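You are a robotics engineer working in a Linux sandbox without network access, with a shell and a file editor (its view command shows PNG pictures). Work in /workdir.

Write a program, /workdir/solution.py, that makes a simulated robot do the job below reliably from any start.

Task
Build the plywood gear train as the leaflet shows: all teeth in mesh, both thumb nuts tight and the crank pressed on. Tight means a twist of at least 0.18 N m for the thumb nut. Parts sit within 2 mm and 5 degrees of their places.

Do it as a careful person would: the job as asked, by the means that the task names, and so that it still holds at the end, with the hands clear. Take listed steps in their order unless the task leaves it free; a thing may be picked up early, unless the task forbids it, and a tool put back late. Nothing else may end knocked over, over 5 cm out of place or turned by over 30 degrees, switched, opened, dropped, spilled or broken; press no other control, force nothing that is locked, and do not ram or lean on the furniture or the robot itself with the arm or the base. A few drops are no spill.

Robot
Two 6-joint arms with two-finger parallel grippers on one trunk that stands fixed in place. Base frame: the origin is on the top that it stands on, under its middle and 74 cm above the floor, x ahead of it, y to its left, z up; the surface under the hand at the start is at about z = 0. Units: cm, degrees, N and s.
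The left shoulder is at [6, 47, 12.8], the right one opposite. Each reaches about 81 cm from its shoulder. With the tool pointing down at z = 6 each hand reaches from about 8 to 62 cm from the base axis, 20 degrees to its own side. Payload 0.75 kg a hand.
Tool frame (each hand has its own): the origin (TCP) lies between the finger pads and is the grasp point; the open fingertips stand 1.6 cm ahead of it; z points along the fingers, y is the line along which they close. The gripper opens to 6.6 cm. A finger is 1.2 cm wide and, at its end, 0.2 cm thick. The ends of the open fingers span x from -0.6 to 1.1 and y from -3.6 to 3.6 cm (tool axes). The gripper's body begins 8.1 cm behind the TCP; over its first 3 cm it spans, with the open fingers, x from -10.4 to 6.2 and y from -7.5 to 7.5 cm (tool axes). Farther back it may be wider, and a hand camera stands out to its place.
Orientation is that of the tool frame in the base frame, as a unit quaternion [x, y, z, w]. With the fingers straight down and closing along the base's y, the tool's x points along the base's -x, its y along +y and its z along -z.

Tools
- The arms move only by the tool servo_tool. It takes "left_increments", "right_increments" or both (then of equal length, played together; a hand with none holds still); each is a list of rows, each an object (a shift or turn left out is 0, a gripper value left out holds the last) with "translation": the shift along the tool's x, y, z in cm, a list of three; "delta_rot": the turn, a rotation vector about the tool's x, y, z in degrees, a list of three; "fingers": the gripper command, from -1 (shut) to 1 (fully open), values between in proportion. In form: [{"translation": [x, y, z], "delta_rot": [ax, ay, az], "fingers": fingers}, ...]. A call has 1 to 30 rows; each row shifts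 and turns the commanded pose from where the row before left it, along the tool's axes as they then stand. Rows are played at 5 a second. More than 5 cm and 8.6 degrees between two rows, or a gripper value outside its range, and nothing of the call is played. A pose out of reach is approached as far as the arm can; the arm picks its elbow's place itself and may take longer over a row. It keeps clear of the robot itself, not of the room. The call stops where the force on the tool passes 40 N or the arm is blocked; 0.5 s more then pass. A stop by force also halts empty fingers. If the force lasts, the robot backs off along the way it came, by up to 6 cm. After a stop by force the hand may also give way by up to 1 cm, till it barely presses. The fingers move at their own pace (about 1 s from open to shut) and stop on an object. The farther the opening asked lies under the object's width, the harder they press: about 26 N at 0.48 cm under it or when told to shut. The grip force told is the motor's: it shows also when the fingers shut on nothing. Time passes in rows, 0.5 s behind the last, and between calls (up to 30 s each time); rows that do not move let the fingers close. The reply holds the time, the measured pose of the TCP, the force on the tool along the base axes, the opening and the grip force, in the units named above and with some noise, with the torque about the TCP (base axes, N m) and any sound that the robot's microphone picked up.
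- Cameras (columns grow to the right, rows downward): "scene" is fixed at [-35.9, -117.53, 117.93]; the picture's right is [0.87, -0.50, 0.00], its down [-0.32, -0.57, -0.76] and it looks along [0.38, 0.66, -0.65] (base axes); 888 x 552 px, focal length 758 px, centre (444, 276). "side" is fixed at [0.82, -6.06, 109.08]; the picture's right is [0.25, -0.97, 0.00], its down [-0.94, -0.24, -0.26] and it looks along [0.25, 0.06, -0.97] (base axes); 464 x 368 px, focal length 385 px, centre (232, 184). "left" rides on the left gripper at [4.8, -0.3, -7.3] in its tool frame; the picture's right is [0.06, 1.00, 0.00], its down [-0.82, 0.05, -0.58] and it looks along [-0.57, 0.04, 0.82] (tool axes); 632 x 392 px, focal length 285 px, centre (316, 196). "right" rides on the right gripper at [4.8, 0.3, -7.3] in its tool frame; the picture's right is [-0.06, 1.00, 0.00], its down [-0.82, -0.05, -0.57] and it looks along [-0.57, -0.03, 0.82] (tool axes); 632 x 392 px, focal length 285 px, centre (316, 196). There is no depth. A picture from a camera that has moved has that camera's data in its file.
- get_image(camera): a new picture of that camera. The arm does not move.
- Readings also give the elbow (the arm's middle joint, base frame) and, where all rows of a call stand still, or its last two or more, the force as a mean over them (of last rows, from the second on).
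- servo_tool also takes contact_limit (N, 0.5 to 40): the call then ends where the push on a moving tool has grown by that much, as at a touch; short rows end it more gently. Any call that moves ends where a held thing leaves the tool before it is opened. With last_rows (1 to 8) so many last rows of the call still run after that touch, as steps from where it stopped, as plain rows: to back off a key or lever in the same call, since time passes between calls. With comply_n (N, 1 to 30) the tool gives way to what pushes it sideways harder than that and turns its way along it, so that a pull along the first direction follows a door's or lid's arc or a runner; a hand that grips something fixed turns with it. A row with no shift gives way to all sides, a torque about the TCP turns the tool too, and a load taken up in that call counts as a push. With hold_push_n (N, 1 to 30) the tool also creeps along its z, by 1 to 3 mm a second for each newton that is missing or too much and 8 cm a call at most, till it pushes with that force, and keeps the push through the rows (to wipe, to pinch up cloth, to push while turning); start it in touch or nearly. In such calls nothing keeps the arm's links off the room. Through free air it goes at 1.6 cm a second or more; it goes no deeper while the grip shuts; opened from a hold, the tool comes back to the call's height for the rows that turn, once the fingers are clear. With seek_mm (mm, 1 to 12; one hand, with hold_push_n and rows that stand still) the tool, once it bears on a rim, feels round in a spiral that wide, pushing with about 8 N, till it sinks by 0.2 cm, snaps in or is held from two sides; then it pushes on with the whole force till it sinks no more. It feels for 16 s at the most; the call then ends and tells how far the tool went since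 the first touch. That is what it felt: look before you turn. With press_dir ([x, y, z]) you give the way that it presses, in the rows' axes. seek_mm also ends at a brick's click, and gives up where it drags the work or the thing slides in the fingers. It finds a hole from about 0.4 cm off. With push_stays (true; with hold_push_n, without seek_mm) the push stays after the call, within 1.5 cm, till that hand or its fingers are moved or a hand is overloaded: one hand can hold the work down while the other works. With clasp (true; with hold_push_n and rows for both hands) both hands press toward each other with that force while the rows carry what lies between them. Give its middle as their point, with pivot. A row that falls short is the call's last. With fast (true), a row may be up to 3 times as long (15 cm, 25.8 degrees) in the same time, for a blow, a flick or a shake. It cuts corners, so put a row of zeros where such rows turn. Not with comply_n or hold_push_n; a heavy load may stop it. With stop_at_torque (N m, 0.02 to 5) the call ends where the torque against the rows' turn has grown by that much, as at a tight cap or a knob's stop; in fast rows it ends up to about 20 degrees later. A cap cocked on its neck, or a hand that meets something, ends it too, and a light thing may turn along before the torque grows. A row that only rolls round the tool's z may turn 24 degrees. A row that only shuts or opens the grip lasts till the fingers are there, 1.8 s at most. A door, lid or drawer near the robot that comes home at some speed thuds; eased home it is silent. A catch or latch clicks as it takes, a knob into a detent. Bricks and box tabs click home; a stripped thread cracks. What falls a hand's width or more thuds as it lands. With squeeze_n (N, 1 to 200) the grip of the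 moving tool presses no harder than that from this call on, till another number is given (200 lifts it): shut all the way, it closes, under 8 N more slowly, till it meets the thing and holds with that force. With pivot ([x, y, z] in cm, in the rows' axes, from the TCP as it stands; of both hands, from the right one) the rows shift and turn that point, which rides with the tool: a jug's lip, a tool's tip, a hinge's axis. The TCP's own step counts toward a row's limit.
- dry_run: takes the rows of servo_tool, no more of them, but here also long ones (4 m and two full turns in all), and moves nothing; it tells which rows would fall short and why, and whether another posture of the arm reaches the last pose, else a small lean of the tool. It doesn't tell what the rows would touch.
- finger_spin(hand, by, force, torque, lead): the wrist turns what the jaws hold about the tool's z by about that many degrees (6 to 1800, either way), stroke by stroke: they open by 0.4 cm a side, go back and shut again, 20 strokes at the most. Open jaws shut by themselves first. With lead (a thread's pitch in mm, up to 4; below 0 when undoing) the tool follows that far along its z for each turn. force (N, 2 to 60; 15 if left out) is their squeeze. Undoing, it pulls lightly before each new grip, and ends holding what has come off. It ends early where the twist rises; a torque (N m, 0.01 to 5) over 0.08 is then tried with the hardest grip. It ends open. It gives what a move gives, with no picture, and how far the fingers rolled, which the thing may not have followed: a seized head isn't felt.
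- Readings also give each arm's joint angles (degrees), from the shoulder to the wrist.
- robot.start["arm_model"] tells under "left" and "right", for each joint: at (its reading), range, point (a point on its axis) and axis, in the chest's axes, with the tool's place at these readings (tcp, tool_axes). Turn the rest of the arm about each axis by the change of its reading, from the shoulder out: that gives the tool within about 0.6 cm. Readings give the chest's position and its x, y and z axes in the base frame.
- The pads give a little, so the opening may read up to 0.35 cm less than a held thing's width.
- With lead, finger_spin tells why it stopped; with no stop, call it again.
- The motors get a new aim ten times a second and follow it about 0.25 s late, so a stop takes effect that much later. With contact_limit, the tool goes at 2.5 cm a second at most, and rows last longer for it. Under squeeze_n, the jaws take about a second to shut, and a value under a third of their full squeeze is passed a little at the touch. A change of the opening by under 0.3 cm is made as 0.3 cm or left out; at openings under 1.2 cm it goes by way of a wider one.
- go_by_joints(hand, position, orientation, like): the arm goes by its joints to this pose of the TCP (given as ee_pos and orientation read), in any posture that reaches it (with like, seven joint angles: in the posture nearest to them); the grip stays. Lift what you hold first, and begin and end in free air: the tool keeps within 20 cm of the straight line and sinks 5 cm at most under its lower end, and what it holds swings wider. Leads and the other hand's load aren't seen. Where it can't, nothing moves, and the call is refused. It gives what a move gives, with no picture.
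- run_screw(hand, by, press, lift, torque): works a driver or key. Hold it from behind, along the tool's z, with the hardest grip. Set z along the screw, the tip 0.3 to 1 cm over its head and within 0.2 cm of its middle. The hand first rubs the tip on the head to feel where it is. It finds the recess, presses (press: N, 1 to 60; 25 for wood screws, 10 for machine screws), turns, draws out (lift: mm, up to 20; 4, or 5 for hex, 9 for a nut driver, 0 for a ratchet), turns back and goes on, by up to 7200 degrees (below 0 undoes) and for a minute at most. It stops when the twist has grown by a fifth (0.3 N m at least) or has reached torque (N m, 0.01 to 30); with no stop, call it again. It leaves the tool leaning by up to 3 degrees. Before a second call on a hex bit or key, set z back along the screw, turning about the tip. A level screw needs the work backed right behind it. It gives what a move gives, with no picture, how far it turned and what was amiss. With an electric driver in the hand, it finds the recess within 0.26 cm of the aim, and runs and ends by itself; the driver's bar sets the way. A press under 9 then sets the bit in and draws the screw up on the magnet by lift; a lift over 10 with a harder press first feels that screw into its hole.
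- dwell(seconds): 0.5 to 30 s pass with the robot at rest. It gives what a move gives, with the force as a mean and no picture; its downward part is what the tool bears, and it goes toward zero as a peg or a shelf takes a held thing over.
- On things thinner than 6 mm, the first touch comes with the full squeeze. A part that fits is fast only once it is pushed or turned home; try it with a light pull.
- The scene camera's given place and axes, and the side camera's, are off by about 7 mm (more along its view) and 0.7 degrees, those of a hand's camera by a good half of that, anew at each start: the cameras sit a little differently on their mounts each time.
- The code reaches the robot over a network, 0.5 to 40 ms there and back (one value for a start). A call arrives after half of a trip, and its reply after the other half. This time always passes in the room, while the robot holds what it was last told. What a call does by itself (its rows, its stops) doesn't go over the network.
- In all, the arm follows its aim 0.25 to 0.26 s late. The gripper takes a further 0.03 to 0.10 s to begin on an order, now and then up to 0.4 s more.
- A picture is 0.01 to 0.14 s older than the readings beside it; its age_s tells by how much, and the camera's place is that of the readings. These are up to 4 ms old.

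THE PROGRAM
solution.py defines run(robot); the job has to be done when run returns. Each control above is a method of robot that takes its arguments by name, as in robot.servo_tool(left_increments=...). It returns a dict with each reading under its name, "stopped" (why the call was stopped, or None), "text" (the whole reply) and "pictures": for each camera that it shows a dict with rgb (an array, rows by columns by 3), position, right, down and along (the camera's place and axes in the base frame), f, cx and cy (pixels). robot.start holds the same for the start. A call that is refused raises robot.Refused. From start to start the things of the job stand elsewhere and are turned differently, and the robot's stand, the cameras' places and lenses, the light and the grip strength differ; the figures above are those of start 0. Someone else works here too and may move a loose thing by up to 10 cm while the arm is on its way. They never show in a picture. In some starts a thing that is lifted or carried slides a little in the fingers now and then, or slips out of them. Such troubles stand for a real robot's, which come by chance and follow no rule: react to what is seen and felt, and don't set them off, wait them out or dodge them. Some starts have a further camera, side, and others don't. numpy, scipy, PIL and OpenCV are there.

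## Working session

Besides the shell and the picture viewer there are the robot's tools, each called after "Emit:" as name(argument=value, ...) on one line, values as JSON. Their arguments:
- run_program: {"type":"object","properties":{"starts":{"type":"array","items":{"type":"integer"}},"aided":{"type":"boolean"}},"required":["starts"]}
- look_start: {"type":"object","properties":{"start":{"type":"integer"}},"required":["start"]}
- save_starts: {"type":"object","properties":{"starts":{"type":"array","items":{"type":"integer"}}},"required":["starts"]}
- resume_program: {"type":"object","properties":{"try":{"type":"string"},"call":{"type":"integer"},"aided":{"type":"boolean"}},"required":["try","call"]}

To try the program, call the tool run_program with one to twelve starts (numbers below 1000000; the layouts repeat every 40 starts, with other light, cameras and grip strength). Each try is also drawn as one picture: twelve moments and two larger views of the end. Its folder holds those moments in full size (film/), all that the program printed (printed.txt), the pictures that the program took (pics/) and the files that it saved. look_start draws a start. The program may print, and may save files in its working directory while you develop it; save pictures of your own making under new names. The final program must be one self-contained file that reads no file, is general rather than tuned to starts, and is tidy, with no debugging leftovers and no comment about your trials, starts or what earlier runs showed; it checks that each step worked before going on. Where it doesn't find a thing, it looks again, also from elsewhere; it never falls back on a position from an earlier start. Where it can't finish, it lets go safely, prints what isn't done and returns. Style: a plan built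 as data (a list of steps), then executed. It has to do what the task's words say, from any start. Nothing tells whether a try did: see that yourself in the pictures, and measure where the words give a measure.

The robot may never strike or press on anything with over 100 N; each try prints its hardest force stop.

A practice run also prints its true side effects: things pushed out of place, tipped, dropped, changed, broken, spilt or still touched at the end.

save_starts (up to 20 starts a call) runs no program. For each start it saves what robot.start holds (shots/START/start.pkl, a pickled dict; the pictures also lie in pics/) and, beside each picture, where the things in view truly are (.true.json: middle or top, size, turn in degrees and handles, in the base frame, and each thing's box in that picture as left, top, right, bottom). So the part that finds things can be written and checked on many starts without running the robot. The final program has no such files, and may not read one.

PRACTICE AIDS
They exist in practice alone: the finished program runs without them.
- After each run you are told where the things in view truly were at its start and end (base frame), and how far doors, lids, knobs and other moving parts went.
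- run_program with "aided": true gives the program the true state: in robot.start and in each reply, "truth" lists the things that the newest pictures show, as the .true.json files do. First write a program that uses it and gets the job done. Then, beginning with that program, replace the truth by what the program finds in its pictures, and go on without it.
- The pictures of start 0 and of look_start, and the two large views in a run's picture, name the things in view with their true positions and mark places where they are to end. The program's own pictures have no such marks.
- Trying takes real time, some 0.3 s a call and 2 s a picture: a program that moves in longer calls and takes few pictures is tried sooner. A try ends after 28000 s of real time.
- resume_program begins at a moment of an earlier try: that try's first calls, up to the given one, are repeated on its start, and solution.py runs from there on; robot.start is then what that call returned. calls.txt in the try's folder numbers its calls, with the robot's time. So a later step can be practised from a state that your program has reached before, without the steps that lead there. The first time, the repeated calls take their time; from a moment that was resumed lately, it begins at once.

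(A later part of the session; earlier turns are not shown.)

```bash
cd /workdir; cat src/p3_arm.py
```

```text
from p2_kit import *

# ---------------------------------------------------------------- the arms

UPPER_ARM, FOREARM, HAND = 30.59, 30.0, 20.0
WORTH_REVERSING = np.radians([0.2, 0.2, 0.25, 0, 0, 0.2])  # least motion for which a joint is turned back
FINGERTIP = np.array([0.28, 0, 1.62])
FINGER_EDGES = (((0.77, 0.22, 1.62), (1.35, 1.39, -1.2), (1, 1, 1), 12),
                ((-0.2, -0.01, 1.62), (-1.75, 0.42, -2.7), (0, -1, 0), 16),
                ((0.77, 0, 1.62), (-0.2, -0.01, 1.62), (0, -1, 0), 6))
FINGER_HULLS = ([(0.77, 0, 1.62), (0.77, 0.22, 1.62), (-0.2, 0, 1.62), (2.0, 2.7, -4.3), (-2.6, 0.65, -5),
                 (-2, 6, -4.3), (2.0, 0.5, -4.3)],
                [(2.9, 0.5, -4.6), (2.9, 3.2, -4.6), (-2.6, 0.65, -5), (-2, 9, -5)])
FIXTURES = [(rod(radius, 0, height, None), frame((x, y, 0))) for x, y, radius, height in (
    (0, 0, 4.6, 8), (0, 0, 3, 90), (6, 47, 10, 2), (6, -47, 10, 2), (6, 47, 6, 14), (6, -47, 6, 14))]
SHOULDER_ROOM = [(rod(9.6, 3, 12, None), frame((6, y, 0))) for y in (47, -47)]  # which the arms keep clear of


def on_fingers(points, opening):
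    """Points given from one pad's plane, for each of the two fingers."""
    return [(np.array(points, float) + (0, opening / 2, 0)) * (1, side, 1) for side in (1, -1)]


def hand_points(opening):
    """Points on the outside of the hand, with room to spare round its body."""
    finger = [(0.28 + x * (0.5 + 0.33 * back), y * (0.25 + 0.45 * back), 1.62 - back)
              for back in (0, 0.8, 1.7, 2.7, 3.8, 5, 6.3) for x in (-1, 0, 1) for y in (0, 1)]
    rail = [(x, y, -7.2) for x in (-3.5, 0, 3.5) for y in np.linspace(-8, 8, 9)]
    housings = [(x, y, z) for x in (-11, -8.5, -6, 5, 6.8) for y in (-3.5, -1.2, 1.2, 3.5) for z in (-7.4, -11.5)]
    wrist = [(x, y, z) for x in (-4, 4) for y in (-4, 4) for z in (-16, -21)]
    return np.vstack([*on_fingers(finger, opening), rail, housings, wrist])


def camera_pose(picture):
    axes = np.array([picture["right"], picture["down"], picture["along"]]).T
    return frame(picture["position"], Rotation.from_matrix(axes).as_matrix())


class Posture:
    """How an arm stands, elbow up, to hold its tool at a pose."""

    def __init__(self, shoulder, pose):
        tip, pointing = pose[:3, 3], pose[:3, 2]
        wrist = tip - HAND * pointing
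        line = wrist - shoulder
        self.span, self.radius = length(line), length(line[:2])
        side = unit(cross(Z, line))
        cosine = (UPPER_ARM ** 2 + self.span ** 2 - FOREARM ** 2) / (2 * UPPER_ARM * self.span)
        elbow = shoulder + UPPER_ARM * rot(-side * np.arccos(min(cosine, 0.999))) @ unit(line)
        forearm = unit(wrist - elbow)
        hinge = unit(cross(forearm, pointing))
        axes = np.array([Z, side, side, forearm, hinge, pointing])
        pivots = np.array([shoulder, shoulder, elbow, wrist, wrist, wrist])
        self.jacobian = np.vstack([cross(axes, tip - pivots).T, axes.T])
        self.wrist_axes = np.array([cross(hinge, pointing), hinge, pointing]).T
        self.bend, self.twist = angle_between(forearm, pointing), angle_between(hinge, side)
        self.roll = heading(self.wrist_axes.T @ pose[:3, 0])
        # By so much friction holds each joint behind its aim; at the shoulder it grows with the load.
        self.play = np.radians([0.22, 0.13 + 0.0115 * self.radius, 0.5, 0.07, 0.12, 0.27])

    def joint_motion(self, pose, start):
        return np.linalg.solve(self.jacobian, difference(pose, start))

    def possible(self, margin=1.0):
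        """Whether the arm can stand so. A plan keeps a margin that is not needed when it is carried out."""
        lengths = self.span - 16, 59.2 - self.span, self.radius - 9
        angles = self.bend - 18, 124 - self.bend, 76 - self.twist, 162 - abs(self.roll)
        return min(lengths) > 0.8 * margin and min(angles) > 5 * margin


class Misreading:
    """Learns how far a hand truly lies from its reading: a Gaussian process over what its camera has told."""

    FIXED = np.r_[[0.4] * 3, np.radians([3] * 3), [0.4] * 3, np.radians(1)]
    LOCAL = np.r_[[0.2] * 3, np.radians([0.6] * 3)]
    NOISE = np.r_[[0.02] * 3, np.radians([0.08, 0.08, 0.3])]

    def __init__(self, shoulder):
        self.shoulder, self.samples = shoulder, []

    def describe(self, pose):
        """What errors fixed in the wrist and in the room do at a pose, and where the pose lies among others."""
        posture, basis = Posture(self.shoulder, pose), np.zeros((6, 10))
        basis[:3, :3] = basis[3:, 3:6] = posture.wrist_axes
        basis[:3, 6:9], basis[:, 9] = np.eye(3), np.r_[cross(Z, pose[:3, 3] - 30 * X), Z]
        return basis * self.FIXED, np.r_[pose[:3, 3] / 25, pose[:3, 2] / 0.6, posture.roll / 200]

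    def kernel(self, some, others):
        (bases, spots), (other_bases, other_spots) = (map(np.array, zip(*items)) for items in (some, others))
        near = np.exp(-0.5 * np.sum((spots[:, None] - other_spots) ** 2, 2))
        return np.vstack(bases) @ np.vstack(other_bases).T + np.kron(near, np.diag(self.LOCAL ** 2))

    def learn(self, reading, true, covariance):
        noise = 2 * covariance + np.diag(self.NOISE ** 2)
        self.samples = self.samples[-60:] + [(self.describe(reading), difference(true, reading), noise)]
        self.known, errors, noises = zip(*self.samples)
        spread = self.kernel(self.known, self.known) + block_diag(*noises)
        self.weights = np.linalg.solve(spread, np.concatenate(errors))

    def at(self, pose):
        return self.kernel([self.describe(pose)], self.known) @ self.weights if self.samples else np.zeros(6)


class Arm:
    """One arm with its hand and camera. Poses are true ones unless they are called readings."""

    def __init__(self, robot, side):
        self.robot, self.side, self.sign = robot, side, 1 if side == "left" else -1
        self.shoulder = np.array([6, 47 * self.sign, 12.8])
        self.misreading = Misreading(self.shoulder)
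        self.heard = ""
        self.note(robot.start)
        self.aim, self.aim_known = self.reading, False  # what the motors were last told
        self.mount = inv(self.reading) @ camera_pose(robot.start["pictures"][side])
        self.white = np.ones(3)
        self.held, self.hold = None, None  # the part in the hand, and its pose in the tool's frame
        self.shunned = []                  # grips that have failed

    def note(self, reply):
        side = self.side
        self.reading = frame(reply[side + "_ee_pos"], Rotation.from_quat(reply[side + "_orientation"]).as_matrix())
        self.opening, self.force = reply[side + "_width"], np.array(reply[side + "_contact_force"])
        self.torque = -np.dot(reply[side + "_moment"], self.reading[:3, 2])
        self.heard += reply.get("heard", "")
        return reply

    @property
    def pose(self):
        return self.true_pose(self.reading)

    @property
    def posture(self):
        return Posture(self.shoulder, self.reading)

    def true_pose(self, reading):
        return nudged(reading, self.misreading.at(reading))

    def reading_for(self, pose):
        return nudged(pose, -self.misreading.at(nudged(pose, -self.misreading.at(pose))))

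    def polar(self, pose):
        """A pose as bearing and distance from the shoulder, height, lean and roll."""
        offset = pose[:3, 3] - self.shoulder
        axes = turn(Z, -heading(offset)) @ pose[:3, :3] @ DOWN
        lean = unit(cross(Z, axes[:, 2])) * np.radians(angle_between(Z, axes[:, 2]))
        return np.r_[heading(offset), length(offset[:2]), offset[2], lean[:2], heading(rot(-lean) @ axes[:, 0])]

    def from_polar(self, values):
        bearing, distance, height, lean_x, lean_y, roll = values
        facing = turn(Z, bearing)
        axes = facing @ rot((lean_x, lean_y, 0)) @ turn(Z, roll) @ DOWN
        return frame(self.shoulder + facing @ (distance, 0, height), axes)

    def route(self, start, goal, step=3.6):
        """The poses on the way from start to goal, swinging about the shoulder, a row apart."""
        a, b = self.polar(start), self.polar(goal)
        change = np.abs(b - a)
        way = length([np.radians(change[0]) * max(a[1], b[1]), change[1], change[2]])
        turning = length([abs(b[0] + b[5] - a[0] - a[5]), np.degrees(length(change[3:5]))])
        count = int(max(way / step, turning / 6.6, change[0] / 6.6)) + 1
        return [self.from_polar(values) for values in np.linspace(a, b, count + 1)[1:]]

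    def play(self, rows, **options):
        """Plays rows. Returns why they were stopped, or None."""
        reply = self.note(self.robot.servo_tool(**{self.side + "_increments": rows}, **options))
        if reply["stopped"] or "hold_push_n" in options or "out of reach" in reply["text"]:
            self.aim, self.aim_known = self.reading, False
        return reply["stopped"]

    def lead(self, aims, step, opening=None):
        """Takes the motors' aim through poses, in rows of at most so many cm."""
        rows = []
        for aim in aims:
            change = difference(aim, self.aim)
            count = int(max(length(change[:3]) / step, np.degrees(length(change[3:])) / min(2.5 * step, 8))) + 1
            for _ in range(count):
                before, self.aim = self.aim, nudged(self.aim, change / count)
                row = inv(before) @ self.aim
                rows.append({"translation": row[:3, 3].tolist(), "delta_rot": np.degrees(rotvec(row[:3, :3])).tolist()})
        if opening is not None:
            rows[0].update(finger_row(opening))
        for first in range(0, len(rows), 30):
            stopped = self.play(rows[first:first + 30])
            if stopped:
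                raise Trouble(f"the {self.side} arm was stopped: {stopped}")

    def move(self, *poses, step=3.6, opening=None):
        """Goes through poses and comes to rest at the last, aiming ahead by what friction holds the joints back."""
        readings, aims = [self.reading], []
        for pose in poses:
            readings += self.route(readings[-1], self.reading_for(pose), step)
        lag = self.posture.joint_motion(self.aim, self.reading)
        for last, reading in zip(readings, readings[1:]):
            posture = Posture(self.shoulder, reading)
            motion = posture.joint_motion(reading, last)
            lag = np.clip(np.where(np.abs(motion) > 0.001, np.sign(motion), lag), -posture.play, posture.play)
            aims.append(nudged(reading, posture.jacobian @ lag))
        self.lead(aims + aims[-1:] * int(step > 1.2), 4.8, opening)
        if apart(readings[0], readings[-1])[0] > (8 if self.aim_known else 1.8):
            self.aim, self.aim_known = nudged(self.reading, posture.jacobian @ (0.8 * lag)), True

    def shift(self, vector, step=1.0):
        self.move(shifted(self.pose, vector), step=step)

    def roll(self, degrees, per_row=23.0, **options):
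        """Turns the last joint alone. Returns why it was stopped, or None."""
        count, self.aim = int(abs(degrees) / per_row) + 1, spun(self.aim, degrees)
        return self.play([{"delta_rot": [0, 0, degrees / count]}] * count, **options)

    def push(self, newtons, **options):
        """Presses straight down."""
        self.play([{}] * 8, hold_push_n=newtons, press_dir=(-self.pose[2, :3]).tolist(), **options)

    def inch(self, pose, point):
        """A slow step that brings a point of the tool to where a pose would put it.

        The big joints have much play. Where one would have to turn back by little, the wrist does its part."""
        posture, goal = self.posture, self.reading_for(pose)
        motion, lag = (posture.joint_motion(other, self.reading) for other in (goal, self.aim))
        used = (motion * lag > 0.4 * np.abs(motion) * posture.play) | (np.abs(motion) >= WORTH_REVERSING)
        effect = posture.jacobian.copy()
        effect[:3] += cross(effect[3:].T, self.reading[:3, :3] @ point).T
        effect *= np.array([[30], [30], [6], [90], [90], [150]])
        motion, wanted = np.zeros(6), effect @ motion
        motion[used] = np.linalg.lstsq(effect[:, used], wanted, rcond=None)[0]
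        way = np.sign(motion) * (np.abs(motion) > 0.0005)
        lag = np.where(way, way * np.clip(way * lag, posture.play, 1.6 * posture.play),
                       np.clip(lag, -1.3 * posture.play, 1.3 * posture.play))
        self.lead([nudged(self.reading, posture.jacobian @ joints) for joints in (lag, lag + motion)], 0.2)

    def error(self, pose, points, upward):
        """How far points that ride with the tool lie from where a pose would put them, with a weight for height."""
        return np.linalg.norm((carry(pose, points) - carry(self.pose, points)) * (1, 1, upward), axis=1).max()

    def settle(self, pose, points, near, tries, upward=0.3):
        """Corrects the hand's pose till the points lie near their places. Returns how far off they stay."""
        if max(np.divide(apart(pose, self.pose), (1.2, 5))) > 1:
            self.move(pose, step=0.6)
        for _ in range(tries):
            LOG('  settle', round(self.error(pose, points, upward), 3), difference(self.pose, pose) * [1, 1, 1, 57, 57, 57])  # DEV
            if self.error(pose, points, upward) < near:
                break
            self.inch(pose, np.mean(points, axis=0))
        return self.error(pose, points, upward)

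    def relax(self):
        """Takes the motors' aim to where the hand is, so that it neither presses nor creeps."""
        self.lead([self.reading], 0.5)

    def set_fingers(self, opening):
        self.play([finger_row(opening)])

    def photograph(self):
        picture = self.robot.get_image(camera=self.side)["pictures"][self.side]
        return Shot(picture, self.reading, self.opening)

    def view_of(self, shot):
        tool = self.true_pose(shot.reading)
        view = View(shot.picture, self.white, tool @ self.mount)
        for hull in FINGER_HULLS:
            for points in on_fingers(hull, shot.opening):
                view.cover(carry(tool, points))
        return view

    def refit_hold(self, shot):
        """Sees how the part lies in the hand, also after it has slid. Returns whether it is there."""
        view, body = self.view_of(shot).seen_from(self.mount), self.held.kind.body
        fit = fit_body(view, body, self.hold, [0.3, 0.08, 0.25, 1, 3, 3], (16, 8, 4, 3))
        if fit.support < 0.7:
            slides = [frame(FINGERTIP + (x, 0, z), turn(Y, tilt)) @ frame(-FINGERTIP)
                      for x, z, tilt in product((-0.4, 0, 0.4), (0, 0.5), (-12, 0, 12))]
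            fits = [fit_body(view, body, slide @ self.hold, [0.3, 0.08, 0.3, 1, 6, 4], (12, 6, 3)) for slide in slides]
            fit = max(fit, *fits, key=lambda other: other.support + 0.08 * (other is fit))
        DEBUG("hold", view, fit, None)  # DEV
        LOG('  hold', fit.count, round(fit.support, 2), difference(fit.pose, self.hold) * [1, 1, 1, 57, 57, 57])  # DEV
        if fit.support > 0.5:
            self.hold = fit.pose
        return fit.support > 0.5

    def calibrate(self, shots):
        """Takes the camera's white from the table top, and its place on the hand from the fingers' edges."""
        table = np.array([[(x, y, 0) for x in range(8, 50)] for y in range(-40, 40)], float)
        greys = []
        for view in map(self.view_of, shots):
            pixels = view.pixels(table)
            greys.append(view.colours(pixels)[view.shows(pixels)])
        self.white = self.white * np.median(np.vstack(greys), axis=0)
        at_camera, fits = frame(self.mount[:3, 3]), []
        for shot in shots:
            lines = [(start, end, np.multiply(out, (1, side, 1)), count) for *ends, out, count in FINGER_EDGES
                     for (start, end), side in zip(on_fingers(ends, shot.opening), (1, -1))]
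            fits.append(Fit(View(shot.picture, self.white, self.mount), [([Lines(lines, "black")], inv(at_camera), False)],
                            at_camera, [0.5, 0.5, 0.5, 0.25, 0.25, 0.25], (40, 22, 10, 4, 3)))
        best = max(fit.support for fit in fits)
        if best < 0.6:
            raise Trouble(f"the {self.side} camera does not show its fingers")
        step = np.median([difference(fit.pose, at_camera) for fit in fits if fit.support > best - 0.1], axis=0)
        self.mount = at_camera @ inv(nudged(at_camera, step)) @ self.mount


@dataclass
class Shot:
    picture: dict
    reading: np.ndarray
    opening: float


def finger_row(opening):
    return {"fingers": float(np.clip(2 * opening / FULL_OPENING - 1, -1, 1))}
```

```bash
cd /workdir; cat src/p6_job.py
```

```text
from p5_ways import *

# ---------------------------------------------------------------- the job


@dataclass
class Step:
    """Something to do with a part on a peg. Its seat is the height of its underside above the plate."""
    action: str
    part: str
    peg: str
    seat: float = 0.0
    tilts: tuple = (0, 10, 20, -12)  # of the hand that mounts it
    spin: float = None               # the way it faces on the plate, if that is given
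    mesh: tuple = None               # its teeth, the gear that they engage, and that gear's teeth
    threaded: bool = False

    def __str__(self):
        return f"{self.action} the {self.part} on the {self.peg}"


PLAN = [
    Step("mount", "short spacer", "middle axle"),
    Step("mount", "tall spacer", "right axle"),
    Step("mount", "yellow gear", "left axle"),
    Step("mount", "blue gear", "front axle", mesh=(14, "yellow gear", 20)),
    Step("mount", "green gear", "middle axle", 1.1, mesh=(20, "yellow gear", 10)),
    Step("mount", "red gear", "right axle", 2.2, mesh=(18, "green gear", 10)),
    Step("mount", "pillar", "left stud"),
    Step("mount", "pillar", "right stud"),
    Step("mount", "bridge", "studs", 4.1, tilts=(0, 10, 20, 30), spin=0),
    Step("mount", "thumb nut", "left stud", 4.7, tilts=(0,), threaded=True),
    Step("tighten", "thumb nut", "left stud", 4.7),
    Step("mount", "thumb nut", "right stud", 4.7, tilts=(0,), threaded=True),
    Step("tighten", "thumb nut", "right stud", 4.7),
    Step("mount", "crank", "shaft", 3.05, tilts=(0, 10), spin=-90),
    Step("press", "crank", "shaft", 3.05, spin=-90),
]

# Where the left hand looks from, as x, y, yaw and tilt; the right hand mirrors it.
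LOOKOUTS = [(28, 48, -85, 0), (29, 35, -85, 0), (28, 22, -80, 0), (24, 9, -80, 0), (12, 24, 0, -12)]
MORE_LOOKOUTS = [(44, 42, 0, 8), (44, 22, 0, 8), (32, 16, 0, 0), (20, 12, 0, 0), (14, 6, -80, 0), (4, 22, -70, 0),
                 (24, 40, 0, -12)]
PARKING = (28, 47, 0, 0)
SEATED, TIGHT = 0.08, 0.21  # twists of a nut in N m, beyond the wrist's friction
SWING = 150                 # the wrist rolls so far to either side in a stroke
PITCH = 0.1                 # of the studs' thread


class Job:
    def __init__(self, robot):
        self.robot, self.bench = robot, Bench()
        self.arms = [Arm(robot, side) for side in ("left", "right")]
        self.out = list(self.arms)  # the arms that are not parked

    # ------------------------------------------------------------ getting about

    def station(self, arm, stop, height):
        x, y, yaw, tilt = stop
        return frame((x, y * arm.sign, height), attitude(yaw * arm.sign, tilt))

    def park(self, arm):
        arm.move(*way_to(arm, self.station(arm, PARKING, 22), self.bench.obstacles()))
        self.out.remove(arm)

    def travel(self, arm, goal, **options):
        for other in [other for other in self.out if other is not arm]:
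            self.park(other)
        self.out = [arm]
        arm.move(*way_to(arm, goal, self.bench.obstacles()), **options)

    def look(self, arm):
        """The view from where a hand stands. The hand learns from it where it is and how it holds its part."""
        shot = arm.photograph()
        if arm.held and not arm.refit_hold(shot):
            raise Trouble(f"the {arm.held.kind.name} is not in the hand as it should be")
        return self.bench.locate(arm, shot)

    # ------------------------------------------------------------ finding things

    def tour(self, arm, stops):
        for stop in stops:
            self.travel(arm, self.station(arm, stop, 26), opening=FULL_OPENING)
            yield arm.photograph()

    def survey(self):
        bench, shots = self.bench, {}
        for arm in self.arms[::-1]:
            shots[arm] = list(self.tour(arm, LOOKOUTS))
            arm.calibrate(shots[arm])
        bench.find_plate(shots)
        if bench.plate is None:
            for arm in self.arms:
                shots[arm] += self.tour(arm, MORE_LOOKOUTS[2:5])
            bench.find_plate(shots)
        if bench.plate is None:
            raise Trouble("the plate was not found")
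        views = [bench.locate(arm, shot) for arm in self.arms for shot in shots[arm]]
        bench.find_leaflet(views)
        for view in views:
            bench.register(view)
        self.search(MORE_LOOKOUTS)
        LOG('survey', bench.plate[:2, 3], [(p.kind.name, p.pose[:3, 3].round(1).tolist(), round(float(p.trust), 2)) for p in bench.loose])  # DEV

    def search(self, stops):
        """Looks from one place after another for as long as a part is missing."""
        for arm in sorted(self.arms, key=lambda arm: arm not in self.out):
            for stop in stops:
                if not self.bench.missing():
                    return
                LOG('search', [k.name for k in self.bench.missing()])  # DEV
                self.travel(arm, self.station(arm, stop, 26), opening=FULL_OPENING)
                self.bench.register(self.look(arm))

    def look_round(self, arm):
        """Looks for what is missing, first from above the place where a hand is."""
        for part in self.bench.noted:
            part.trust = min(part.trust, 0.3 + 0.1 * part.trust)
        above = shifted(arm.pose, Z * (22 - arm.pose[2, 3]))
        if Posture(arm.shoulder, above).possible():
            self.travel(arm, above, opening=FULL_OPENING)
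        self.bench.register(self.look(arm))
        self.search(LOOKOUTS + MORE_LOOKOUTS)

    # ------------------------------------------------------------ taking and setting down

    def check_on(self, arm, part):
        """Looks where exactly a part lies that a hand is about to take."""
        if not self.bench.refit(self.look(arm), part):
            self.bench.forget(part)
            raise Trouble(f"the {part.kind.name} is no longer where it was")

    def take(self, transfer):
        """Takes a part up. Returns False if it turns out to lie so that a new plan is needed."""
        arm, part, bench = transfer.arm, transfer.part, self.bench
        pinch, planned = transfer.pinch, replace(part)
        self.travel(arm, backed(transfer.grip(bench.obstacles(part))[1], BACK_OFF), opening=pinch.opening)
        self.check_on(arm, part)
        cost, tool = transfer.grip(bench.obstacles(part))
        if not np.isfinite(cost) or apart(planned.pose, part.pose)[0] > 2:
            return False
        arm.move(backed(tool, 4), tool, step=1.5)
        self.check_on(arm, part)
        tool = min(grips(part, pinch, transfer.tilt), key=lambda grip: apart(grip, tool)[1])
        if arm.settle(tool, [FINGERTIP], 0.12, 4, upward=0.6) < 0.4:
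            arm.set_fingers(0)
        LOG('  closed', arm.opening, pinch.width)  # DEV
        if abs(arm.opening - pinch.width + 0.15) > 0.5:
            arm.set_fingers(pinch.opening)
            arm.shunned.append(tool)
            raise Trouble(f"the hand did not get hold of the {part.kind.name}")
        hold = inv(arm.pose) @ (levelled(part.pose) if part.upright else part.pose)
        arm.held, arm.hold = part, shifted(hold, -Y * carry(hold, pinch.at)[1])
        bench.forget(part)
        bench.forget(planned)
        arm.shift(2 * Z)
        return True

    def let_go(self, arm):
        part = arm.held
        arm.set_fingers(min(arm.opening + 1.5, FULL_OPENING))
        part.pose, arm.held = arm.pose @ arm.hold, None
        return part

    def choose(self, arm, goals):
        """The goal to which a hand brings its part most easily."""
        cost, k = cheapest(arm, [goal @ inv(arm.hold) for goal in goals], min(arm.opening + 1.5, FULL_OPENING),
                           self.bench.obstacles(), [carry(arm.hold, arm.held.kind.points)], margin=0)
        if not np.isfinite(cost):
            raise Trouble(f"the {arm.side} hand cannot get there with the {arm.held.kind.name}")
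        return goals[k]

    def set_down(self, arm, goals):
        goal = self.choose(arm, goals)
        self.travel(arm, shifted(goal, 2.5 * Z) @ inv(arm.hold))
        shot = arm.photograph()
        arm.refit_hold(shot)
        self.bench.locate(arm, shot)
        lowest = carry(goal, arm.held.kind.points)[:, 2].min()
        arm.move(shifted(goal, -Z * (lowest + 0.05)) @ inv(arm.hold), step=0.8)
        part = self.let_go(arm)
        if part.upright:
            part.pose = levelled(shifted(part.pose, -Z * part.pose[2, 3]))
        self.bench.lay(part)
        arm.move(backed(arm.pose, BACK_OFF), step=2)

    # ------------------------------------------------------------ mounting

    def goals(self, step):
        """The poses in which a step's part may end."""
        seat = self.bench.plate @ frame((*PEGS[step.peg][:2], step.seat))
        if step.spin is not None:
            return [spun(seat, step.spin)]
        if not step.mesh:
            return [spun(seat, spin) for spin in range(0, 360, 12)]
        teeth, name, other_teeth = step.mesh
        other = inv(seat) @ next(part.pose for part in self.bench.mounted if part.kind.name == name)
        towards = heading(other[:3, 3])
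        phase = (towards + 180 - heading(other[:3, 0])) * other_teeth / 360
        return [spun(seat, towards + (k + phase - 0.5) * 360 / teeth) for k in range(teeth)]

    def aim(self, arm, step, height):
        """The pose of the tool that holds its part at a height over the plate, in line with the nearest goal."""
        held = arm.pose @ arm.hold
        goal = min(self.goals(step), key=lambda goal: apart(goal, held)[1])
        if not arm.held.kind.period:
            goal = spun(goal, heading(inv(goal)[:3, :3] @ held[:3, 0]))
        return shifted(goal, Z * (height - step.seat)) @ inv(arm.hold)

    def height(self, arm):
        """Of the held part's underside over the plate."""
        return (arm.pose @ arm.hold)[2, 3] - PLATE_TOP

    def sink(self, arm, step, height, enough):
        """Inches the held part down toward a height. Returns whether it gets down far enough."""
        for _ in range(3):
            arm.inch(self.aim(arm, step, max(height, self.height(arm) - 0.6)), arm.hold[:3, 3])
            LOG('  sink', round(self.height(arm) - enough, 2), (arm.pose @ arm.hold)[:2, 3] - self.goals(step)[0][:2, 3], arm.force)  # DEV
            if self.height(arm) < enough:
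                return True
        return False

    def line_up(self, arm, step, height, near, tries):
        self.look(arm)
        arm.settle(self.aim(arm, step, height), carry(arm.hold, arm.held.kind.points), near, tries)

    def thread(self, arm, step):
        """Gets the held part onto the tip of its peg."""
        tip = PEGS[step.peg][2]
        entered = tip - (0.3 if step.threaded else 0.5)
        for attempt in range(6):
            self.line_up(arm, step, tip + 0.25, 0.07, 5)
            if self.sink(arm, step, tip - 0.8, entered):
                return
            if attempt and step.peg in PEGS.keys() - {"studs"}:
                self.look(arm)
                arm.push(6, seek_mm=3)
                LOG('  seek', round(self.height(arm) - tip, 2), (arm.pose @ arm.hold)[:2, 3] - self.goals(step)[0][:2, 3])  # DEV
            self.look(arm)
            if self.height(arm) < entered:
                return
            arm.move(self.aim(arm, step, tip + 0.7), step=0.5)
        raise Trouble(f"the {step.part} does not go onto the {step.peg}")

    def lower(self, arm, step):
        """Lowers the held part along its peg to its seat; a gear is rocked if its teeth land on others."""
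        for _ in range(5):
            arm.move(self.aim(arm, step, step.seat + (1.0 if step.mesh else 0.3)), step=0.6)
            if step.mesh:
                self.line_up(arm, step, step.seat + 0.95, 0.08, 3)
            if self.sink(arm, step, step.seat - 0.15, step.seat + 0.2):
                return
            for degrees in (5, -10, 5) if step.mesh else ():
                arm.roll(degrees, 1.0)
            self.look(arm)
            if self.height(arm) < step.seat + 0.2:
                return
        raise Trouble(f"the {step.part} does not go down")

    def place(self, arm, step):
        """Brings the held part to its seat, a nut onto its thread. Returns whether it is then seen to sit there."""
        bench, goal, tip = self.bench, self.choose(arm, self.goals(step)), PEGS[step.peg][2]
        self.travel(arm, shifted(goal, Z * (tip + 2.2 - step.seat)) @ inv(arm.hold))
        self.look(arm)
        arm.move(self.aim(arm, step, tip + 0.6), step=0.6)
        arm.heard = ""
        self.thread(arm, step)
        if step.threaded:
            arm.roll(SWING - arm.posture.roll, 12, stop_at_torque=SEATED)
        else:
            self.lower(arm, step)
        part = self.let_go(arm)
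        seat = min(self.goals(step), key=lambda goal: apart(goal, part.pose)[1])
        arm.shift(Z * max(tip + 1 - step.seat, 3), step=1.5)
        part.pose = bench.inspect(self.look(arm), part.kind, seat)
        if part.pose is None:
            raise Trouble(f"the {step.part} is not to be seen on the {step.peg}")
        if part.pose[2, 3] - seat[2, 3] > (0.85 if step.threaded else 0.25):
            bench.lay(part)
            return False
        part.pose = frame((part.pose if step.threaded else seat)[:3, 3], levelled(part.pose)[:3, :3])
        bench.mounted.append(part)
        return True

    def mount(self, step):
        """Brings a step's part to its seat or nearer to it. Returns whether the step is done."""
        bench, goals = self.bench, self.goals(step)
        parts = [part for part in bench.loose if part.kind.name == step.part]
        plans = (plan_transfer(self.arms, part, goals, step.tilts, bench.obstacles(part))
                 for part in sorted(parts, key=lambda part: -part.pose[1, 3]))
        transfer = next(filter(None, plans), None)
        if transfer is None:
            raise Trouble(f"no way was found to bring the {step.part}" if parts else f"the {step.part} was not found")
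        LOG('transfer', step, transfer.arm.side, transfer.tilt, round(transfer.cost, 1), transfer.goals is goals)  # DEV
        if not self.take(transfer):
            return False
        if transfer.goals is goals:
            return self.place(transfer.arm, step)
        self.set_down(transfer.arm, transfer.goals)
        return False

    # ------------------------------------------------------------ fastening

    def reach_over(self, step):
        """Brings a hand over the part that is mounted on a step's peg. Returns the arm and the part."""
        seat = self.goals(step)[0]
        part = min((part for part in self.bench.mounted if part.kind.name == step.part),
                   key=lambda part: apart(part.pose, seat)[0])
        options = [(arm, *Transfer(arm, part, pinch).grip(self.bench.obstacles(part)))
                   for arm, pinch in product(self.arms, part.kind.pinches)]
        arm, _, tool = min(options, key=lambda option: option[1] + 3 * (option[0] not in self.out))
        if length((tool - arm.pose)[:2, 3]) > 1.5:
            self.travel(arm, backed(tool, 3), opening=part.kind.pinches[0].opening)
            self.look(arm)
        return arm, part

    def rise_and_check(self, arm, step, part):
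        """Returns whether a part that a hand has worked on is seen to be down on its seat."""
        arm.shift(3 * Z)
        others = [other for other in self.bench.mounted if other is not part]
        self.bench.mounted = others
        seat = frame(self.goals(step)[0][:3, 3], part.pose[:3, :3])
        seen = self.bench.inspect(self.look(arm), part.kind, seat)
        self.bench.mounted = others + [part]
        if seen is None:
            raise Trouble(f"the {step.part} is not to be seen on the {step.peg}")
        part.pose = levelled(seen)
        return seen[2, 3] - seat[2, 3] < 0.15

    def regrip(self, arm, nut, careful):
        """Rolls the open hand back and takes the nut anew. Returns the friction that was felt in the wrist."""
        pinch = nut.kind.pinches[0]
        arm.set_fingers(pinch.opening)
        if careful:
            arm.shift(Z * max(0.0, nut.pose[2, 3] + 2 - carry(arm.pose, FINGERTIP)[2]))
        arm.roll(-30 * round((SWING + arm.posture.roll) / 30))
        friction = abs(arm.torque)
        if careful:
            self.look(arm)
        grip = frame(nut.pose[:3, 3] + Z * (FINGERTIP[2] + 0.5), attitude(heading(-arm.pose[:3, 0])))
        arm.settle(grip, [FINGERTIP], 0.14, 4, upward=0.9)
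        arm.set_fingers(0)
        arm.relax()
        return friction

    def twist(self, arm, friction):
        """Turns a nut that has met its seat on in small steps. Returns the twist that it has borne."""
        twists, width = [0.0, 0.0], arm.opening
        while len(twists) < 20 and max(twists[:-4], default=0) < 0.12 and arm.opening > width - 0.15:
            arm.roll(4, 2.5)
            twists.append(arm.torque - friction)
            LOG('   twist', round(arm.torque, 2), round(arm.posture.roll, 1), arm.opening)  # DEV
        return sorted(twists)[-2]

    def tighten(self, step):
        """Runs a nut down stroke by stroke and twists it. Returns whether it is felt and seen to be tight."""
        (arm, nut), frictions, seated = self.reach_over(step), [], False
        for stroke in range(16):
            slipped = arm.opening < nut.kind.pinches[0].width - 0.3
            frictions.append(self.regrip(arm, nut, slipped or not stroke))
            if not seated:
                seated = arm.roll(SWING - arm.posture.roll, 12, stop_at_torque=SEATED)
                LOG('  stroke', round(carry(arm.pose, FINGERTIP)[2] - 6.5, 2), round(arm.torque, 2), round(frictions[-1], 2), round(arm.posture.roll), arm.opening, self.robot.log[-1][2][arm.side + '_grip_force'], bool(seated))  # DEV
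                nut.pose[2, 3] = max(PLATE_TOP + step.seat, nut.pose[2, 3] - PITCH * SWING / 180)
                continue
            twist = self.twist(arm, np.median(frictions))
            LOG('  twisted', round(twist, 2), np.median(frictions))  # DEV
            if twist > TIGHT:
                arm.set_fingers(nut.kind.pinches[0].opening)
                return self.rise_and_check(arm, step, nut)
            seated = twist > SEATED
        raise Trouble(f"the {step.part} does not come tight")

    def press(self, step):
        """Presses on the crank's hub with a fingertip either side of the shaft. Returns whether it is home."""
        arm, crank = self.reach_over(step)
        axes = attitude(heading(-arm.pose[:3, 0]))
        on_hub = frame(carry(crank.pose, Z * crank.kind.body[0].span[1]) - axes @ FINGERTIP, axes)
        arm.settle(shifted(on_hub, Z), [FINGERTIP], 0.4, 3, upward=1)
        arm.set_fingers(1.55)
        self.look(arm)
        arm.settle(shifted(on_hub, 0.3 * Z), [FINGERTIP], 0.08, 6)
        for _ in range(2):
            arm.inch(shifted(on_hub, -0.1 * Z), FINGERTIP)
        LOG('  on hub', carry(inv(crank.pose), carry(arm.pose, FINGERTIP)), arm.force, arm.opening)  # DEV
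        for newtons in (15, 22, 30):
            arm.push(newtons)
            LOG('  press', newtons, carry(inv(crank.pose), carry(arm.pose, FINGERTIP)), arm.force, arm.opening, arm.heard)  # DEV
            if "snap" in arm.heard:
                break
        return self.rise_and_check(arm, step, crank) and "snap" in arm.heard

    # ------------------------------------------------------------ carrying out a step

    def recover(self):
        """After trouble: the working hand comes up, puts aside what it still holds, and looks round."""
        arm, = self.out
        arm.play([{}] * 3)
        if arm.opening < 0.8:
            arm.held = None
        if not arm.held:
            arm.set_fingers(min(arm.opening + 1, FULL_OPENING))
        arm.shift(Z * max(0.0, TRAVEL + 3 - arm.pose[2, 3]))
        if arm.held:
            part, obstacles = Part(arm.held.kind, arm.pose @ arm.hold), self.bench.obstacles()
            spots = free_spots(part, part.pose, [arm], obstacles)
            self.set_down(arm, [pose for spot in spots[:6] for pose in standing_poses(part, spot)])
        self.look_round(arm)

    def perform(self, step):
        troubles = []
        for _ in range(9):
            try:
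                if getattr(self, step.action)(step):
                    return
            except Trouble as trouble:
                LOG('TROUBLE', trouble)  # DEV
                troubles.append(trouble)
                if len(troubles) > 3:
                    raise
                self.recover()
        raise Trouble(f"the {step.part} does not stay in its place")

    def withdraw(self):
        """Opens and parks the hands."""
        for arm in list(self.out):
            if arm.held:
                self.let_go(arm)
            self.park(arm)


def run(robot):
    job, to_do = Job(robot), list(PLAN)
    try:
        job.survey()
        while to_do:
            job.perform(to_do[0])
            to_do.pop(0)
    except (Trouble, robot.Refused) as trouble:
        print(f"Stopped, because {trouble}. Not done:", "; ".join(map(str, to_do)))
    job.withdraw()
```

```bash
cd /workdir; cat src/p4_bench.py; cat src/p5_ways.py
```

```text
from p3_arm import *

# ---------------------------------------------------------------- what lies where

NEEDED = {"pillar": 2, "thumb nut": 2}


class Bench:
    """What the cameras have shown of the plate, the leaflet and the parts."""

    def __init__(self):
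        self.plate = self.leaflet = self.rest = None
        self.noted, self.loose, self.mounted = [], [], []

    def obstacles(self, but=None):
        solids = FIXTURES + [item for part in self.loose + self.mounted if part is not but for item in part.solids]
        for body, pose in ((PLATE + PLATE_TABS, self.plate), (LEAFLET, self.leaflet), (BRIDGE_REST, self.rest)):
            solids += placed(body, pose) if pose is not None else []
        return solids

    def find_plate(self, shots):
        """Finds the plate from each arm's shots, and with it how each hand is misread."""
        sights = []
        patches = [find_patch(list(map(arm.view_of, shots[arm])), "plate", PLATE_TOP, 15.4, 27) for arm in shots]
        for arm, tried in zip(shots, (patches, patches[::-1])):
            for shot, patch in product(shots[arm], tried):
                if patch is None or sights and sights[-1][1] is shot.reading:
                    continue
                tip = frame(shot.reading[:3, 3])
                model = inv(tip) @ patch @ frame((2.5, -0.5, 0))
                fit = Fit(arm.view_of(shot), [(PLATE, model, False)], tip, [2, 2, 0.7, 4, 4, 4], (40, 24, 12, 6, 3))
                DEBUG("plate0", fit.view, fit, None)  # DEV
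                if fit.support > 0.7 and fit.count > 380:
                    sights.append((arm, shot.reading, fit.pose @ model, fit.covariance))
        if {sight[0] for sight in sights} != set(shots):
            return
        first = sights[0][2]
        plate = frame((*first[:2, 3], PLATE_TOP), turn(Z, heading(first[:3, 0])))
        # What the turned wrists do not explain is an error in the plate's place.
        rows, errors, weights = [np.diag([0.15] * 3 + [20] * 6)], [np.zeros(9)], np.r_[[3] * 3, [120] * 3]
        for arm, reading, seen, _ in sights:
            row = np.zeros((6, 9))
            row[:2, :2], row[:, 2] = np.eye(2), np.r_[cross(Z, reading[:3, 3] - plate[:3, 3]), Z]
            column = 3 + 3 * list(shots).index(arm)
            row[3:, column:column + 3] = Posture(arm.shoulder, reading).wrist_axes
            rows.append(row * weights[:, None])
            errors.append(difference(plate @ inv(seen) @ reading, reading) * weights)
        x, y, yaw = np.linalg.lstsq(np.vstack(rows), np.concatenate(errors), rcond=None)[0][:3]
        self.plate = nudged(plate, np.array([-x, -y, 0, 0, 0, -yaw]))
        for arm, reading, seen, covariance in sights:
            arm.misreading.learn(reading, self.plate @ inv(seen) @ reading, covariance)

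    def find_leaflet(self, views):
        patch = find_patch(views, "paper", 0, 3, 42)
        if patch is not None:
            self.leaflet = patch @ frame((-1.5, 0, 0))

    def locate(self, arm, shot):
        """The view of a shot, set right by the plate and what is mounted on it if enough of them shows."""
        view, tool = arm.view_of(shot), arm.true_pose(shot.reading)
        tip, held = frame(tool[:3, 3]), placed(arm.held.kind.body, tool @ arm.hold) if arm.held else []
        model = [(PLATE, inv(tip) @ self.plate, False)]
        model += [(part.kind.body, inv(tip) @ part.pose, 0 < part.kind.period < 360) for part in self.mounted]
        fit = Fit(view, model, tip, [0.4, 0.4, 0.4, 1, 1, 1], (14, 7, 3), held)
        DEBUG("locate", view, fit, None)  # DEV
        if fit.support < 0.5 or fit.count < 50:
            return view
        LOG('  locate', fit.count, round(fit.support, 2), difference(tip, fit.pose) * [1, 1, 1, 57, 57, 57], np.degrees(fit.spins[abs(fit.spins) > 0.002]))  # DEV
        for part, spin in zip(self.mounted, fit.spins[1:]):
            if length(part.pose[:3, 3] - view.eye) < 24:
                part.pose = spun(part.pose, np.degrees(spin))
        correction = tip @ inv(fit.pose)
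        arm.misreading.learn(shot.reading, correction @ tool, fit.covariance)
        return view.seen_from(correction @ view.pose)

    def ground(self, view, pixel, height):
        """Where a mark so high above the plate or the table lies."""
        point = view.on_level(pixel, PLATE_TOP + height)
        if PLATE[0].room(carry(inv(self.plate), [point]) * (1, 1, 0) - Z * 0.5)[0] < 0:
            return point
        return view.on_level(pixel, height)

    def guesses(self, view, kind, pixel, area):
        """The poses worth trying for a part whose first mark is a patch in the picture."""
        colours, marks = zip(*kind.marks)
        steps = np.arange(-7, 8) * 0.08 * np.sqrt(kind.patch) / 2
        shifts = np.array([(x, y, 0) for x in steps for y in steps])
        for rest in kind.rests:
            point = self.ground(view, pixel, carry(rest, marks[0])[2])
            local = carry(inv(view.pose), point)
            size = area * local[2] ** 3 / length(local) / view.f ** 2 / kind.patch
            if not (0.3 < size < 2.0 and -4 < point[0] < 68 and abs(point[1]) < 64 and length(local) < 60):
                continue
            if hidden(point[None], view.eye, self.backdrop(), 0.1).any():
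                continue
            spins = np.arange(0, (kind.period or 1) if rest[2, 2] > 0.9 else 360, 4.5)
            poses = [frame(axes=turn(Z, spin)) @ rest for spin in spins]
            poses = [shifted(pose, point - carry(pose, marks[0])) for pose in poses]
            points = np.array([carry(pose, marks) for pose in poses])[:, None] + shifts[:, None]
            scores = np.mean([view.vote(points[:, :, k], colour) for k, colour in enumerate(colours)], axis=0)
            scores -= 0.05 * np.linalg.norm(shifts, axis=1)
            best = scores.max(1)
            for k in np.argsort(-best)[:8] if len(spins) < 10 else np.argsort(-best)[:9:3]:
                if best[k] > 0.12:
                    yield shifted(poses[k], shifts[scores[k].argmax()])

    def backdrop(self):
        """Solids whose colours could be taken for a loose part's."""
        solids = FIXTURES + placed(PLATE[1:], self.plate) + [item for part in self.mounted for item in part.solids]
        return solids + (placed(LEAFLET, shifted(self.leaflet, X)) if self.leaflet is not None else [])

    def sightings(self, view, kinds):
        """What looks like loose parts of these kinds in a view. Where two kinds suit, both are trusted less."""
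        found, blockers = [], placed(PLATE, self.plate) + [item for part in self.mounted for item in part.solids]
        for kind in kinds:
            for pixel, area in view.blobs(kind.marks[0][0]):
                fits = []
                for guess in self.guesses(view, kind, pixel, area):
                    reach = int(np.clip(0.9 * view.f / length(guess[:3, 3] - view.eye), 5, 16))
                    fits.append(fit_body(view, kind.body, guess, [0.8, 0.8, 0.25, 1, 1, 8], (reach, 4), blockers))
                if fits:
                    best = max(fits, key=lambda fit: fit.count * fit.support)
                    fit = fit_body(view, kind.body, best.pose, [0.5, 0.5, 0.15, 0.7, 0.7, 5], (4, 3), blockers)
                    DEBUG('sight', view, fit, kind)  # DEV
                    if fit.count > 22 and fit.support > (0.6 if fit.count < 100 else 0.5):
                        found.append(Part(kind, fit.pose, fit.support - length(fit.pose[:3, 3] - view.eye) / 100))
        rivals = [max((other.trust for other in found if other.kind is not part.kind and overlap(part, other)),
                      default=-1) for part in found]
        return [replace(part, trust=part.trust - 1.5 * max(0, rival + 0.2 - part.trust))
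                for part, rival in zip(found, rivals)]

    def refit(self, view, part):
        """Looks for a loose part close to where it is thought to lie. Returns whether it is there."""
        kind, blockers = part.kind, self.obstacles(but=part)[len(FIXTURES):]
        blockers = [(solid, pose) for solid, pose in blockers if length(pose[:3, 3] - part.pose[:3, 3]) < 15]
        spins = (0,) if kind.period in (0, 360) else np.arange(0, kind.period, 6)
        fits = [fit_body(view, kind.body, spun(part.pose, spin), [0.8, 0.8, 0.3, 1, 1, 5], (20, 10, 4), blockers)
                for spin in wrap(np.array(spins), kind.period or 360)]
        best = max(fits, key=lambda fit: fit.count * fit.support)
        fit = fit_body(view, kind.body, best.pose, [0.4, 0.4, 0.3, 1, 1, 4], (5, 3), blockers)
        DEBUG("refit", view, fit, kind)  # DEV
        LOG('  refit', fit.count, round(fit.support, 2), difference(fit.pose, part.pose) * [1, 1, 1, 57, 57, 57], fit.pose[:3, 3])  # DEV
        if fit.support > 0.6 and fit.count > 30 and abs(fit.pose[2, 3] - part.pose[2, 3]) < 0.7:
            part.pose = fit.pose
        return part.pose is fit.pose

    def inspect(self, view, kind, seat):
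        """The pose of a part that sits at or above its seat, or None if the view does not show it there."""
        blockers = placed(PLATE, self.plate) + [item for part in self.mounted for item in part.solids]
        spins = wrap(np.arange(0, kind.period % 360 or 1, 9), kind.period or 360)
        fits = [fit_body(view, kind.body, shifted(spun(seat, spin), rise * Z), [0.08, 0.08, 0.4, 1, 1, 6], (10, 5, 3),
                         blockers) for rise in (0, 0.6, 1.2) for spin in spins]
        fit = max(fits, key=lambda fit: fit.support)
        DEBUG("inspect", view, fit, kind)  # DEV
        LOG('  inspect', fit.count, round(fit.support, 2), difference(fit.pose, seat) * [1, 1, 1, 57, 57, 57])  # DEV
        return fit.pose if fit.support > 0.55 and fit.count > 25 else None

    def wanted(self):
        """How many parts of each kind are yet to be mounted."""
        counts = {kind: NEEDED.get(name, 1) - sum(part.kind is kind for part in self.mounted)
                  for name, kind in KINDS.items()}
        return {kind: count for kind, count in counts.items() if count > 0}

    def missing(self):
        return [kind for kind, count in self.wanted().items() if sum(part.kind is kind for part in self.loose) < count]

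    def register(self, view):
        """Takes note of the loose parts in a view."""
        self.noted += self.sightings(view, self.wanted())
        self.sort_out()

    def sort_out(self):
        """Takes the best seen of all that was noted to be the loose parts, as far as they have room."""
        wanted, self.loose = self.wanted(), []
        for part in sorted(self.noted, key=lambda part: -part.trust - 0.04 * part.kind.radius):
            if wanted.get(part.kind) and not any(overlap(part, other) for other in self.loose):
                wanted[part.kind] -= 1
                self.loose.append(part)
                if part.kind.name == "bridge" and self.rest is None:
                    self.rest = part.pose

    def lay(self, part):
        """Takes note of a part that a hand has let go."""
        self.noted.append(replace(part, trust=1.0))
        self.sort_out()

    def forget(self, part):
        """Strikes out all sightings of a part at its place."""
        self.noted = [other for other in self.noted if not (other.kind is part.kind and overlap(part, other))]
        self.loose = [other for other in self.loose if other in self.noted]


def overlap(part, other):
    """Whether two parts would lie in each other."""
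    for a, b in ((part, other), (other, part)):
        middle = carry(b.pose, [b.kind.marks[0][1]])
        for solid, pose in a.solids:
            level = middle * (1, 1, 0) + Z * carry(pose, Z * np.mean(solid.span))[2]
            if solid.room(carry(inv(pose), level))[0] < 0.7:
                return True
    return False
from p4_bench import *

# ---------------------------------------------------------------- choosing grips and ways

TRAVEL = 9.3       # height that the hand and its load keep on their way
BACK_OFF = 6.0     # from so far behind its grip the hand looks at a part
TABLE = placed([block((-100, 200), (-200, 200), (-50, -0.1))], UPRIGHT)
TILTS = (0, 10, 20, 30, 40, 47, -12, -22, -30)


def clearance(poses, points, obstacles):
    """For each pose of the tool, the least room between points that ride with it and the obstacles, up to 9 cm."""
    cloud = np.vstack([carry(pose, points) for pose in poses])
    low, high, room = cloud.min(0), cloud.max(0), np.full(len(cloud), 9.0)
    for solid, pose in obstacles:
        if np.maximum(low - pose[:3, 3], pose[:3, 3] - high)[:2].max() < solid.radius + 9:
            room = np.minimum(room, solid.room(carry(inv(pose), cloud)))
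    return room.reshape(len(poses), -1).min(1)


def raised(tool, points):
    """The tool's pose at the height for travelling."""
    return shifted(tool, Z * max(0.0, TRAVEL - carry(tool, points)[:, 2].min()))


def backed(tool, distance):
    return tool @ frame((0, 0, -distance))


def grips(part, pinch, tilt):
    """Poses of the tool that hold a part as it lies."""
    place, (low, high) = carry(part.pose, pinch.at), pinch.heights
    if part.upright:
        base = frame((*place[:2], part.pose[2, 3]), turn(Z, heading(part.pose[:3, 0])))
    else:
        base = frame((*place[:2], part.pose[2, 3] - part.kind.body[0].radius), turn(Z, heading(part.pose[:3, 2])))
    depth, (cosine, sine, _) = min(0.65, (high - low) / 2), np.abs(radial(np.radians(tilt)))
    pad = FINGERTIP * (part.kind.name != "thumb nut", 0, 1) - depth * Z  # a nut has to lie on the wrist's axis
    point = Z * (low + depth * cosine + 0.49 * sine)
    return [base @ frame(point - attitude(yaw, tilt) @ pad, attitude(yaw, tilt)) for yaw in pinch.yaws]


def cheapest(arm, tools, opening, obstacles, load=(), approach=(0,), margin=1.0):
    """The cost of the easiest of some poses of the tool, and its number; the cost is infinite if none will do."""
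    hand, costs = hand_points(opening), np.full(len(tools), np.inf)
    points = np.vstack([hand, *load])
    for k, tool in enumerate(tools):
        posture = Posture(arm.shoulder, tool)
        if posture.possible(margin) and all(Posture(arm.shoulder, raised(backed(tool, back), points)).possible(margin)
                                            for back in {0, approach[-1]}):
            costs[k] = ((posture.roll / 110) ** 2 + (posture.twist / 50) ** 2 + angle_between(tool[:3, 2], -Z) / 20
                        + max(0, posture.span - 52) / 5 + apart(tool, arm.reading)[1] / 150
                        + sum(3 * np.exp(-length(np.divide(apart(tool, other), (3, 40))) ** 2) for other in arm.shunned))
    chosen = np.flatnonzero(np.isfinite(costs))
    if len(chosen):
        poses = [backed(tools[k], back) for k in chosen for back in approach]
        room = clearance(poses, hand, obstacles + TABLE + SHOULDER_ROOM).reshape(len(chosen), -1).min(1)
        costs[chosen] += np.where(room < 0.6 * margin - 0.3, np.inf, 6 * np.maximum(0, 1.2 - room))
    return costs.min(), int(costs.argmin())


@dataclass
class Transfer:
    """How one arm brings a part to one of some goals."""
    arm: Arm
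    part: Part
    pinch: Pinch
    tilt: float = 0.0
    cost: float = 0.0
    hold: np.ndarray = None
    goals: list = None

    def grip(self, obstacles, margin=0.0):
        """The cost of the best grip on the part where it now lies, and that grip."""
        tools = grips(self.part, self.pinch, self.tilt)
        cost, k = cheapest(self.arm, tools, self.pinch.opening, obstacles, (), (0, 3, BACK_OFF), margin)
        return cost + abs(self.pinch.at[1]) / 3, tools[k]


def transfers(arms, part, obstacles, tilts):
    """The ways to take a part, the easiest first."""
    options = []
    for arm, pinch, tilt in product(arms, part.kind.pinches if part.upright else part.kind.fallen, tilts):
        cost, tool = Transfer(arm, part, pinch, tilt).grip(obstacles, 1.0)
        if np.isfinite(cost):
            options.append(Transfer(arm, part, pinch, tilt, cost, inv(tool) @ part.pose))
    return sorted(options, key=lambda option: option.cost)


def best_transfer(options, goals, obstacles):
    """The easiest of the ways to take a part that also gets it to a goal, or None."""
    best = None
    for option in options:
        if best and option.cost > best.cost:
            break
        tools, load = [goal @ inv(option.hold) for goal in goals], carry(option.hold, option.part.kind.points)
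        cost = option.cost + cheapest(option.arm, tools, option.pinch.opening, obstacles, [load])[0]
        if cost < (best.cost if best else np.inf):
            best = replace(option, cost=cost, goals=goals)
    return best


def steep(options):
    """Of the ways to take a fallen part, those from which the hand can stand it up."""
    return [option for option in options if angle_between(option.hold[:3, 2], -Z) < 68]


def standing_poses(part, spot):
    """Poses in which a part may be let go to stand at a spot. One that has lain on its side may still lean."""
    leans = (0,) if part.upright else (-19, 19)
    return [frame(spot + Z * part.kind.body[0].radius * abs(np.sin(np.radians(lean))), turn(Z, spin) @ turn(X, lean))
            for spin in range(0, 360, 15) for lean in leans]


def lying_poses(part, spot):
    """Poses in which a fallen part lies at a spot as it lies now, facing this way or that."""
    return [frame(spot + Z * part.kind.body[0].radius, turn(Z, spin) @ part.pose[:3, :3]) for spin in range(0, 360, 30)]


def free_spots(part, goal, arms, obstacles):
    """Free places on the table, those first that suit the arm nearest to the part and the one nearest to its goal."""
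    spots = np.array([(x, y, 0) for x in range(8, 58, 3) for y in range(-42, 43, 3)], float)
    room = clearance(list(map(frame, spots)), [0.1 * Z], obstacles) - part.kind.radius
    users = [min(arms, key=lambda arm: length(arm.shoulder - pose[:3, 3])) for pose in (part.pose, goal)]
    costs = np.linalg.norm(spots - goal[:3, 3], axis=1) / 8 - (0 if part.upright else room / 2)
    for arm in users:
        costs += np.maximum(0, np.abs(np.linalg.norm(spots - arm.shoulder, axis=1) - 40) - 8) ** 2 / 8
    return [spots[k] for k in np.argsort(costs) if room[k] > 2.5]


def plan_transfer(arms, part, goals, tilts, obstacles):
    """The next transfer of a part: to a goal, or to a free spot from which it gets there more easily. Or None."""
    def onward(pose, allowed):
        return transfers(arms, Part(part.kind, pose), obstacles, allowed)

    direct = best_transfer(onward(part.pose, tilts), goals, obstacles) if part.upright else None
    if direct and direct.cost < 5 or part.kind.name == "bridge":
        return direct
    options, spots = onward(part.pose, TILTS), free_spots(part, goals[0], arms, obstacles)
    plans = [(direct.cost - 4, direct)] if direct else []
    for spot in spots[:60] if part.upright else spots[:160:2]:
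        first = best_transfer(steep(options), standing_poses(part, spot), obstacles)
        second = first and best_transfer(onward(frame(spot, goals[0][:3, :3]), tilts), goals, obstacles)
        if second or first and not part.upright:
            plans.append((first.cost + (second.cost if second else 10), first))
        if len(plans) > 3:
            break
    # Where a fallen part cannot be stood up as it lies, it is first laid somewhere else.
    for spot in spots[:120:3] if not plans and not part.upright else ():
        for pose in lying_poses(part, spot):
            first = best_transfer(options, [pose], obstacles)
            second = first and steep(onward(pose, (40, -30)))
            if second:
                plans.append((first.cost + 2 * second[0].cost, first))
        if len(plans) > 12:
            break
    return min(plans, key=lambda plan: plan[0])[1] if plans else None


def way_to(arm, goal, obstacles):
    """Poses that lead a hand and its load to a goal: up, across, and down."""
    points = np.vstack([hand_points(FULL_OPENING)] + ([carry(arm.hold, arm.held.kind.points)] if arm.held else []))
    tall = [(solid, pose) for solid, pose in obstacles + SHOULDER_ROOM if solid.span[1] > 8]
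    ends = [raised(pose, points) for pose in (arm.pose, goal)]
    enough, ways = min(2.5, clearance(ends, points, tall).min() - 0.2), []
    for pull, lift in ((0, 0), (0, 4), (6, 0), (6, 5), (12, 5), (-6, 5), (12, 12), (18, 8)):
        vias = [arm.from_polar(arm.polar(end) + (0, -pull, lift, 0, 0, 0)) for end in ends] if pull or lift else []
        way = [ends[0], *vias, ends[1]]
        poses = [pose for start, end in zip(way, way[1:]) for pose in arm.route(start, end)]
        room = min(clearance(poses, points, tall).min(), enough)
        room -= 3 * (not all(Posture(arm.shoulder, pose).possible(0.3) for pose in poses[2:-2]))
        room -= max(0, TRAVEL - 0.8 - min(carry(pose, points)[:, 2].min() for pose in poses))
        ways.append((room, way))
        if room >= enough:
            break
    way = [arm.pose] + max(ways, key=lambda item: item[0])[1] + [goal]
    return [pose for before, pose in zip(way, way[1:-1]) if max(apart(before, pose)) > 0.3] + [goal]
```

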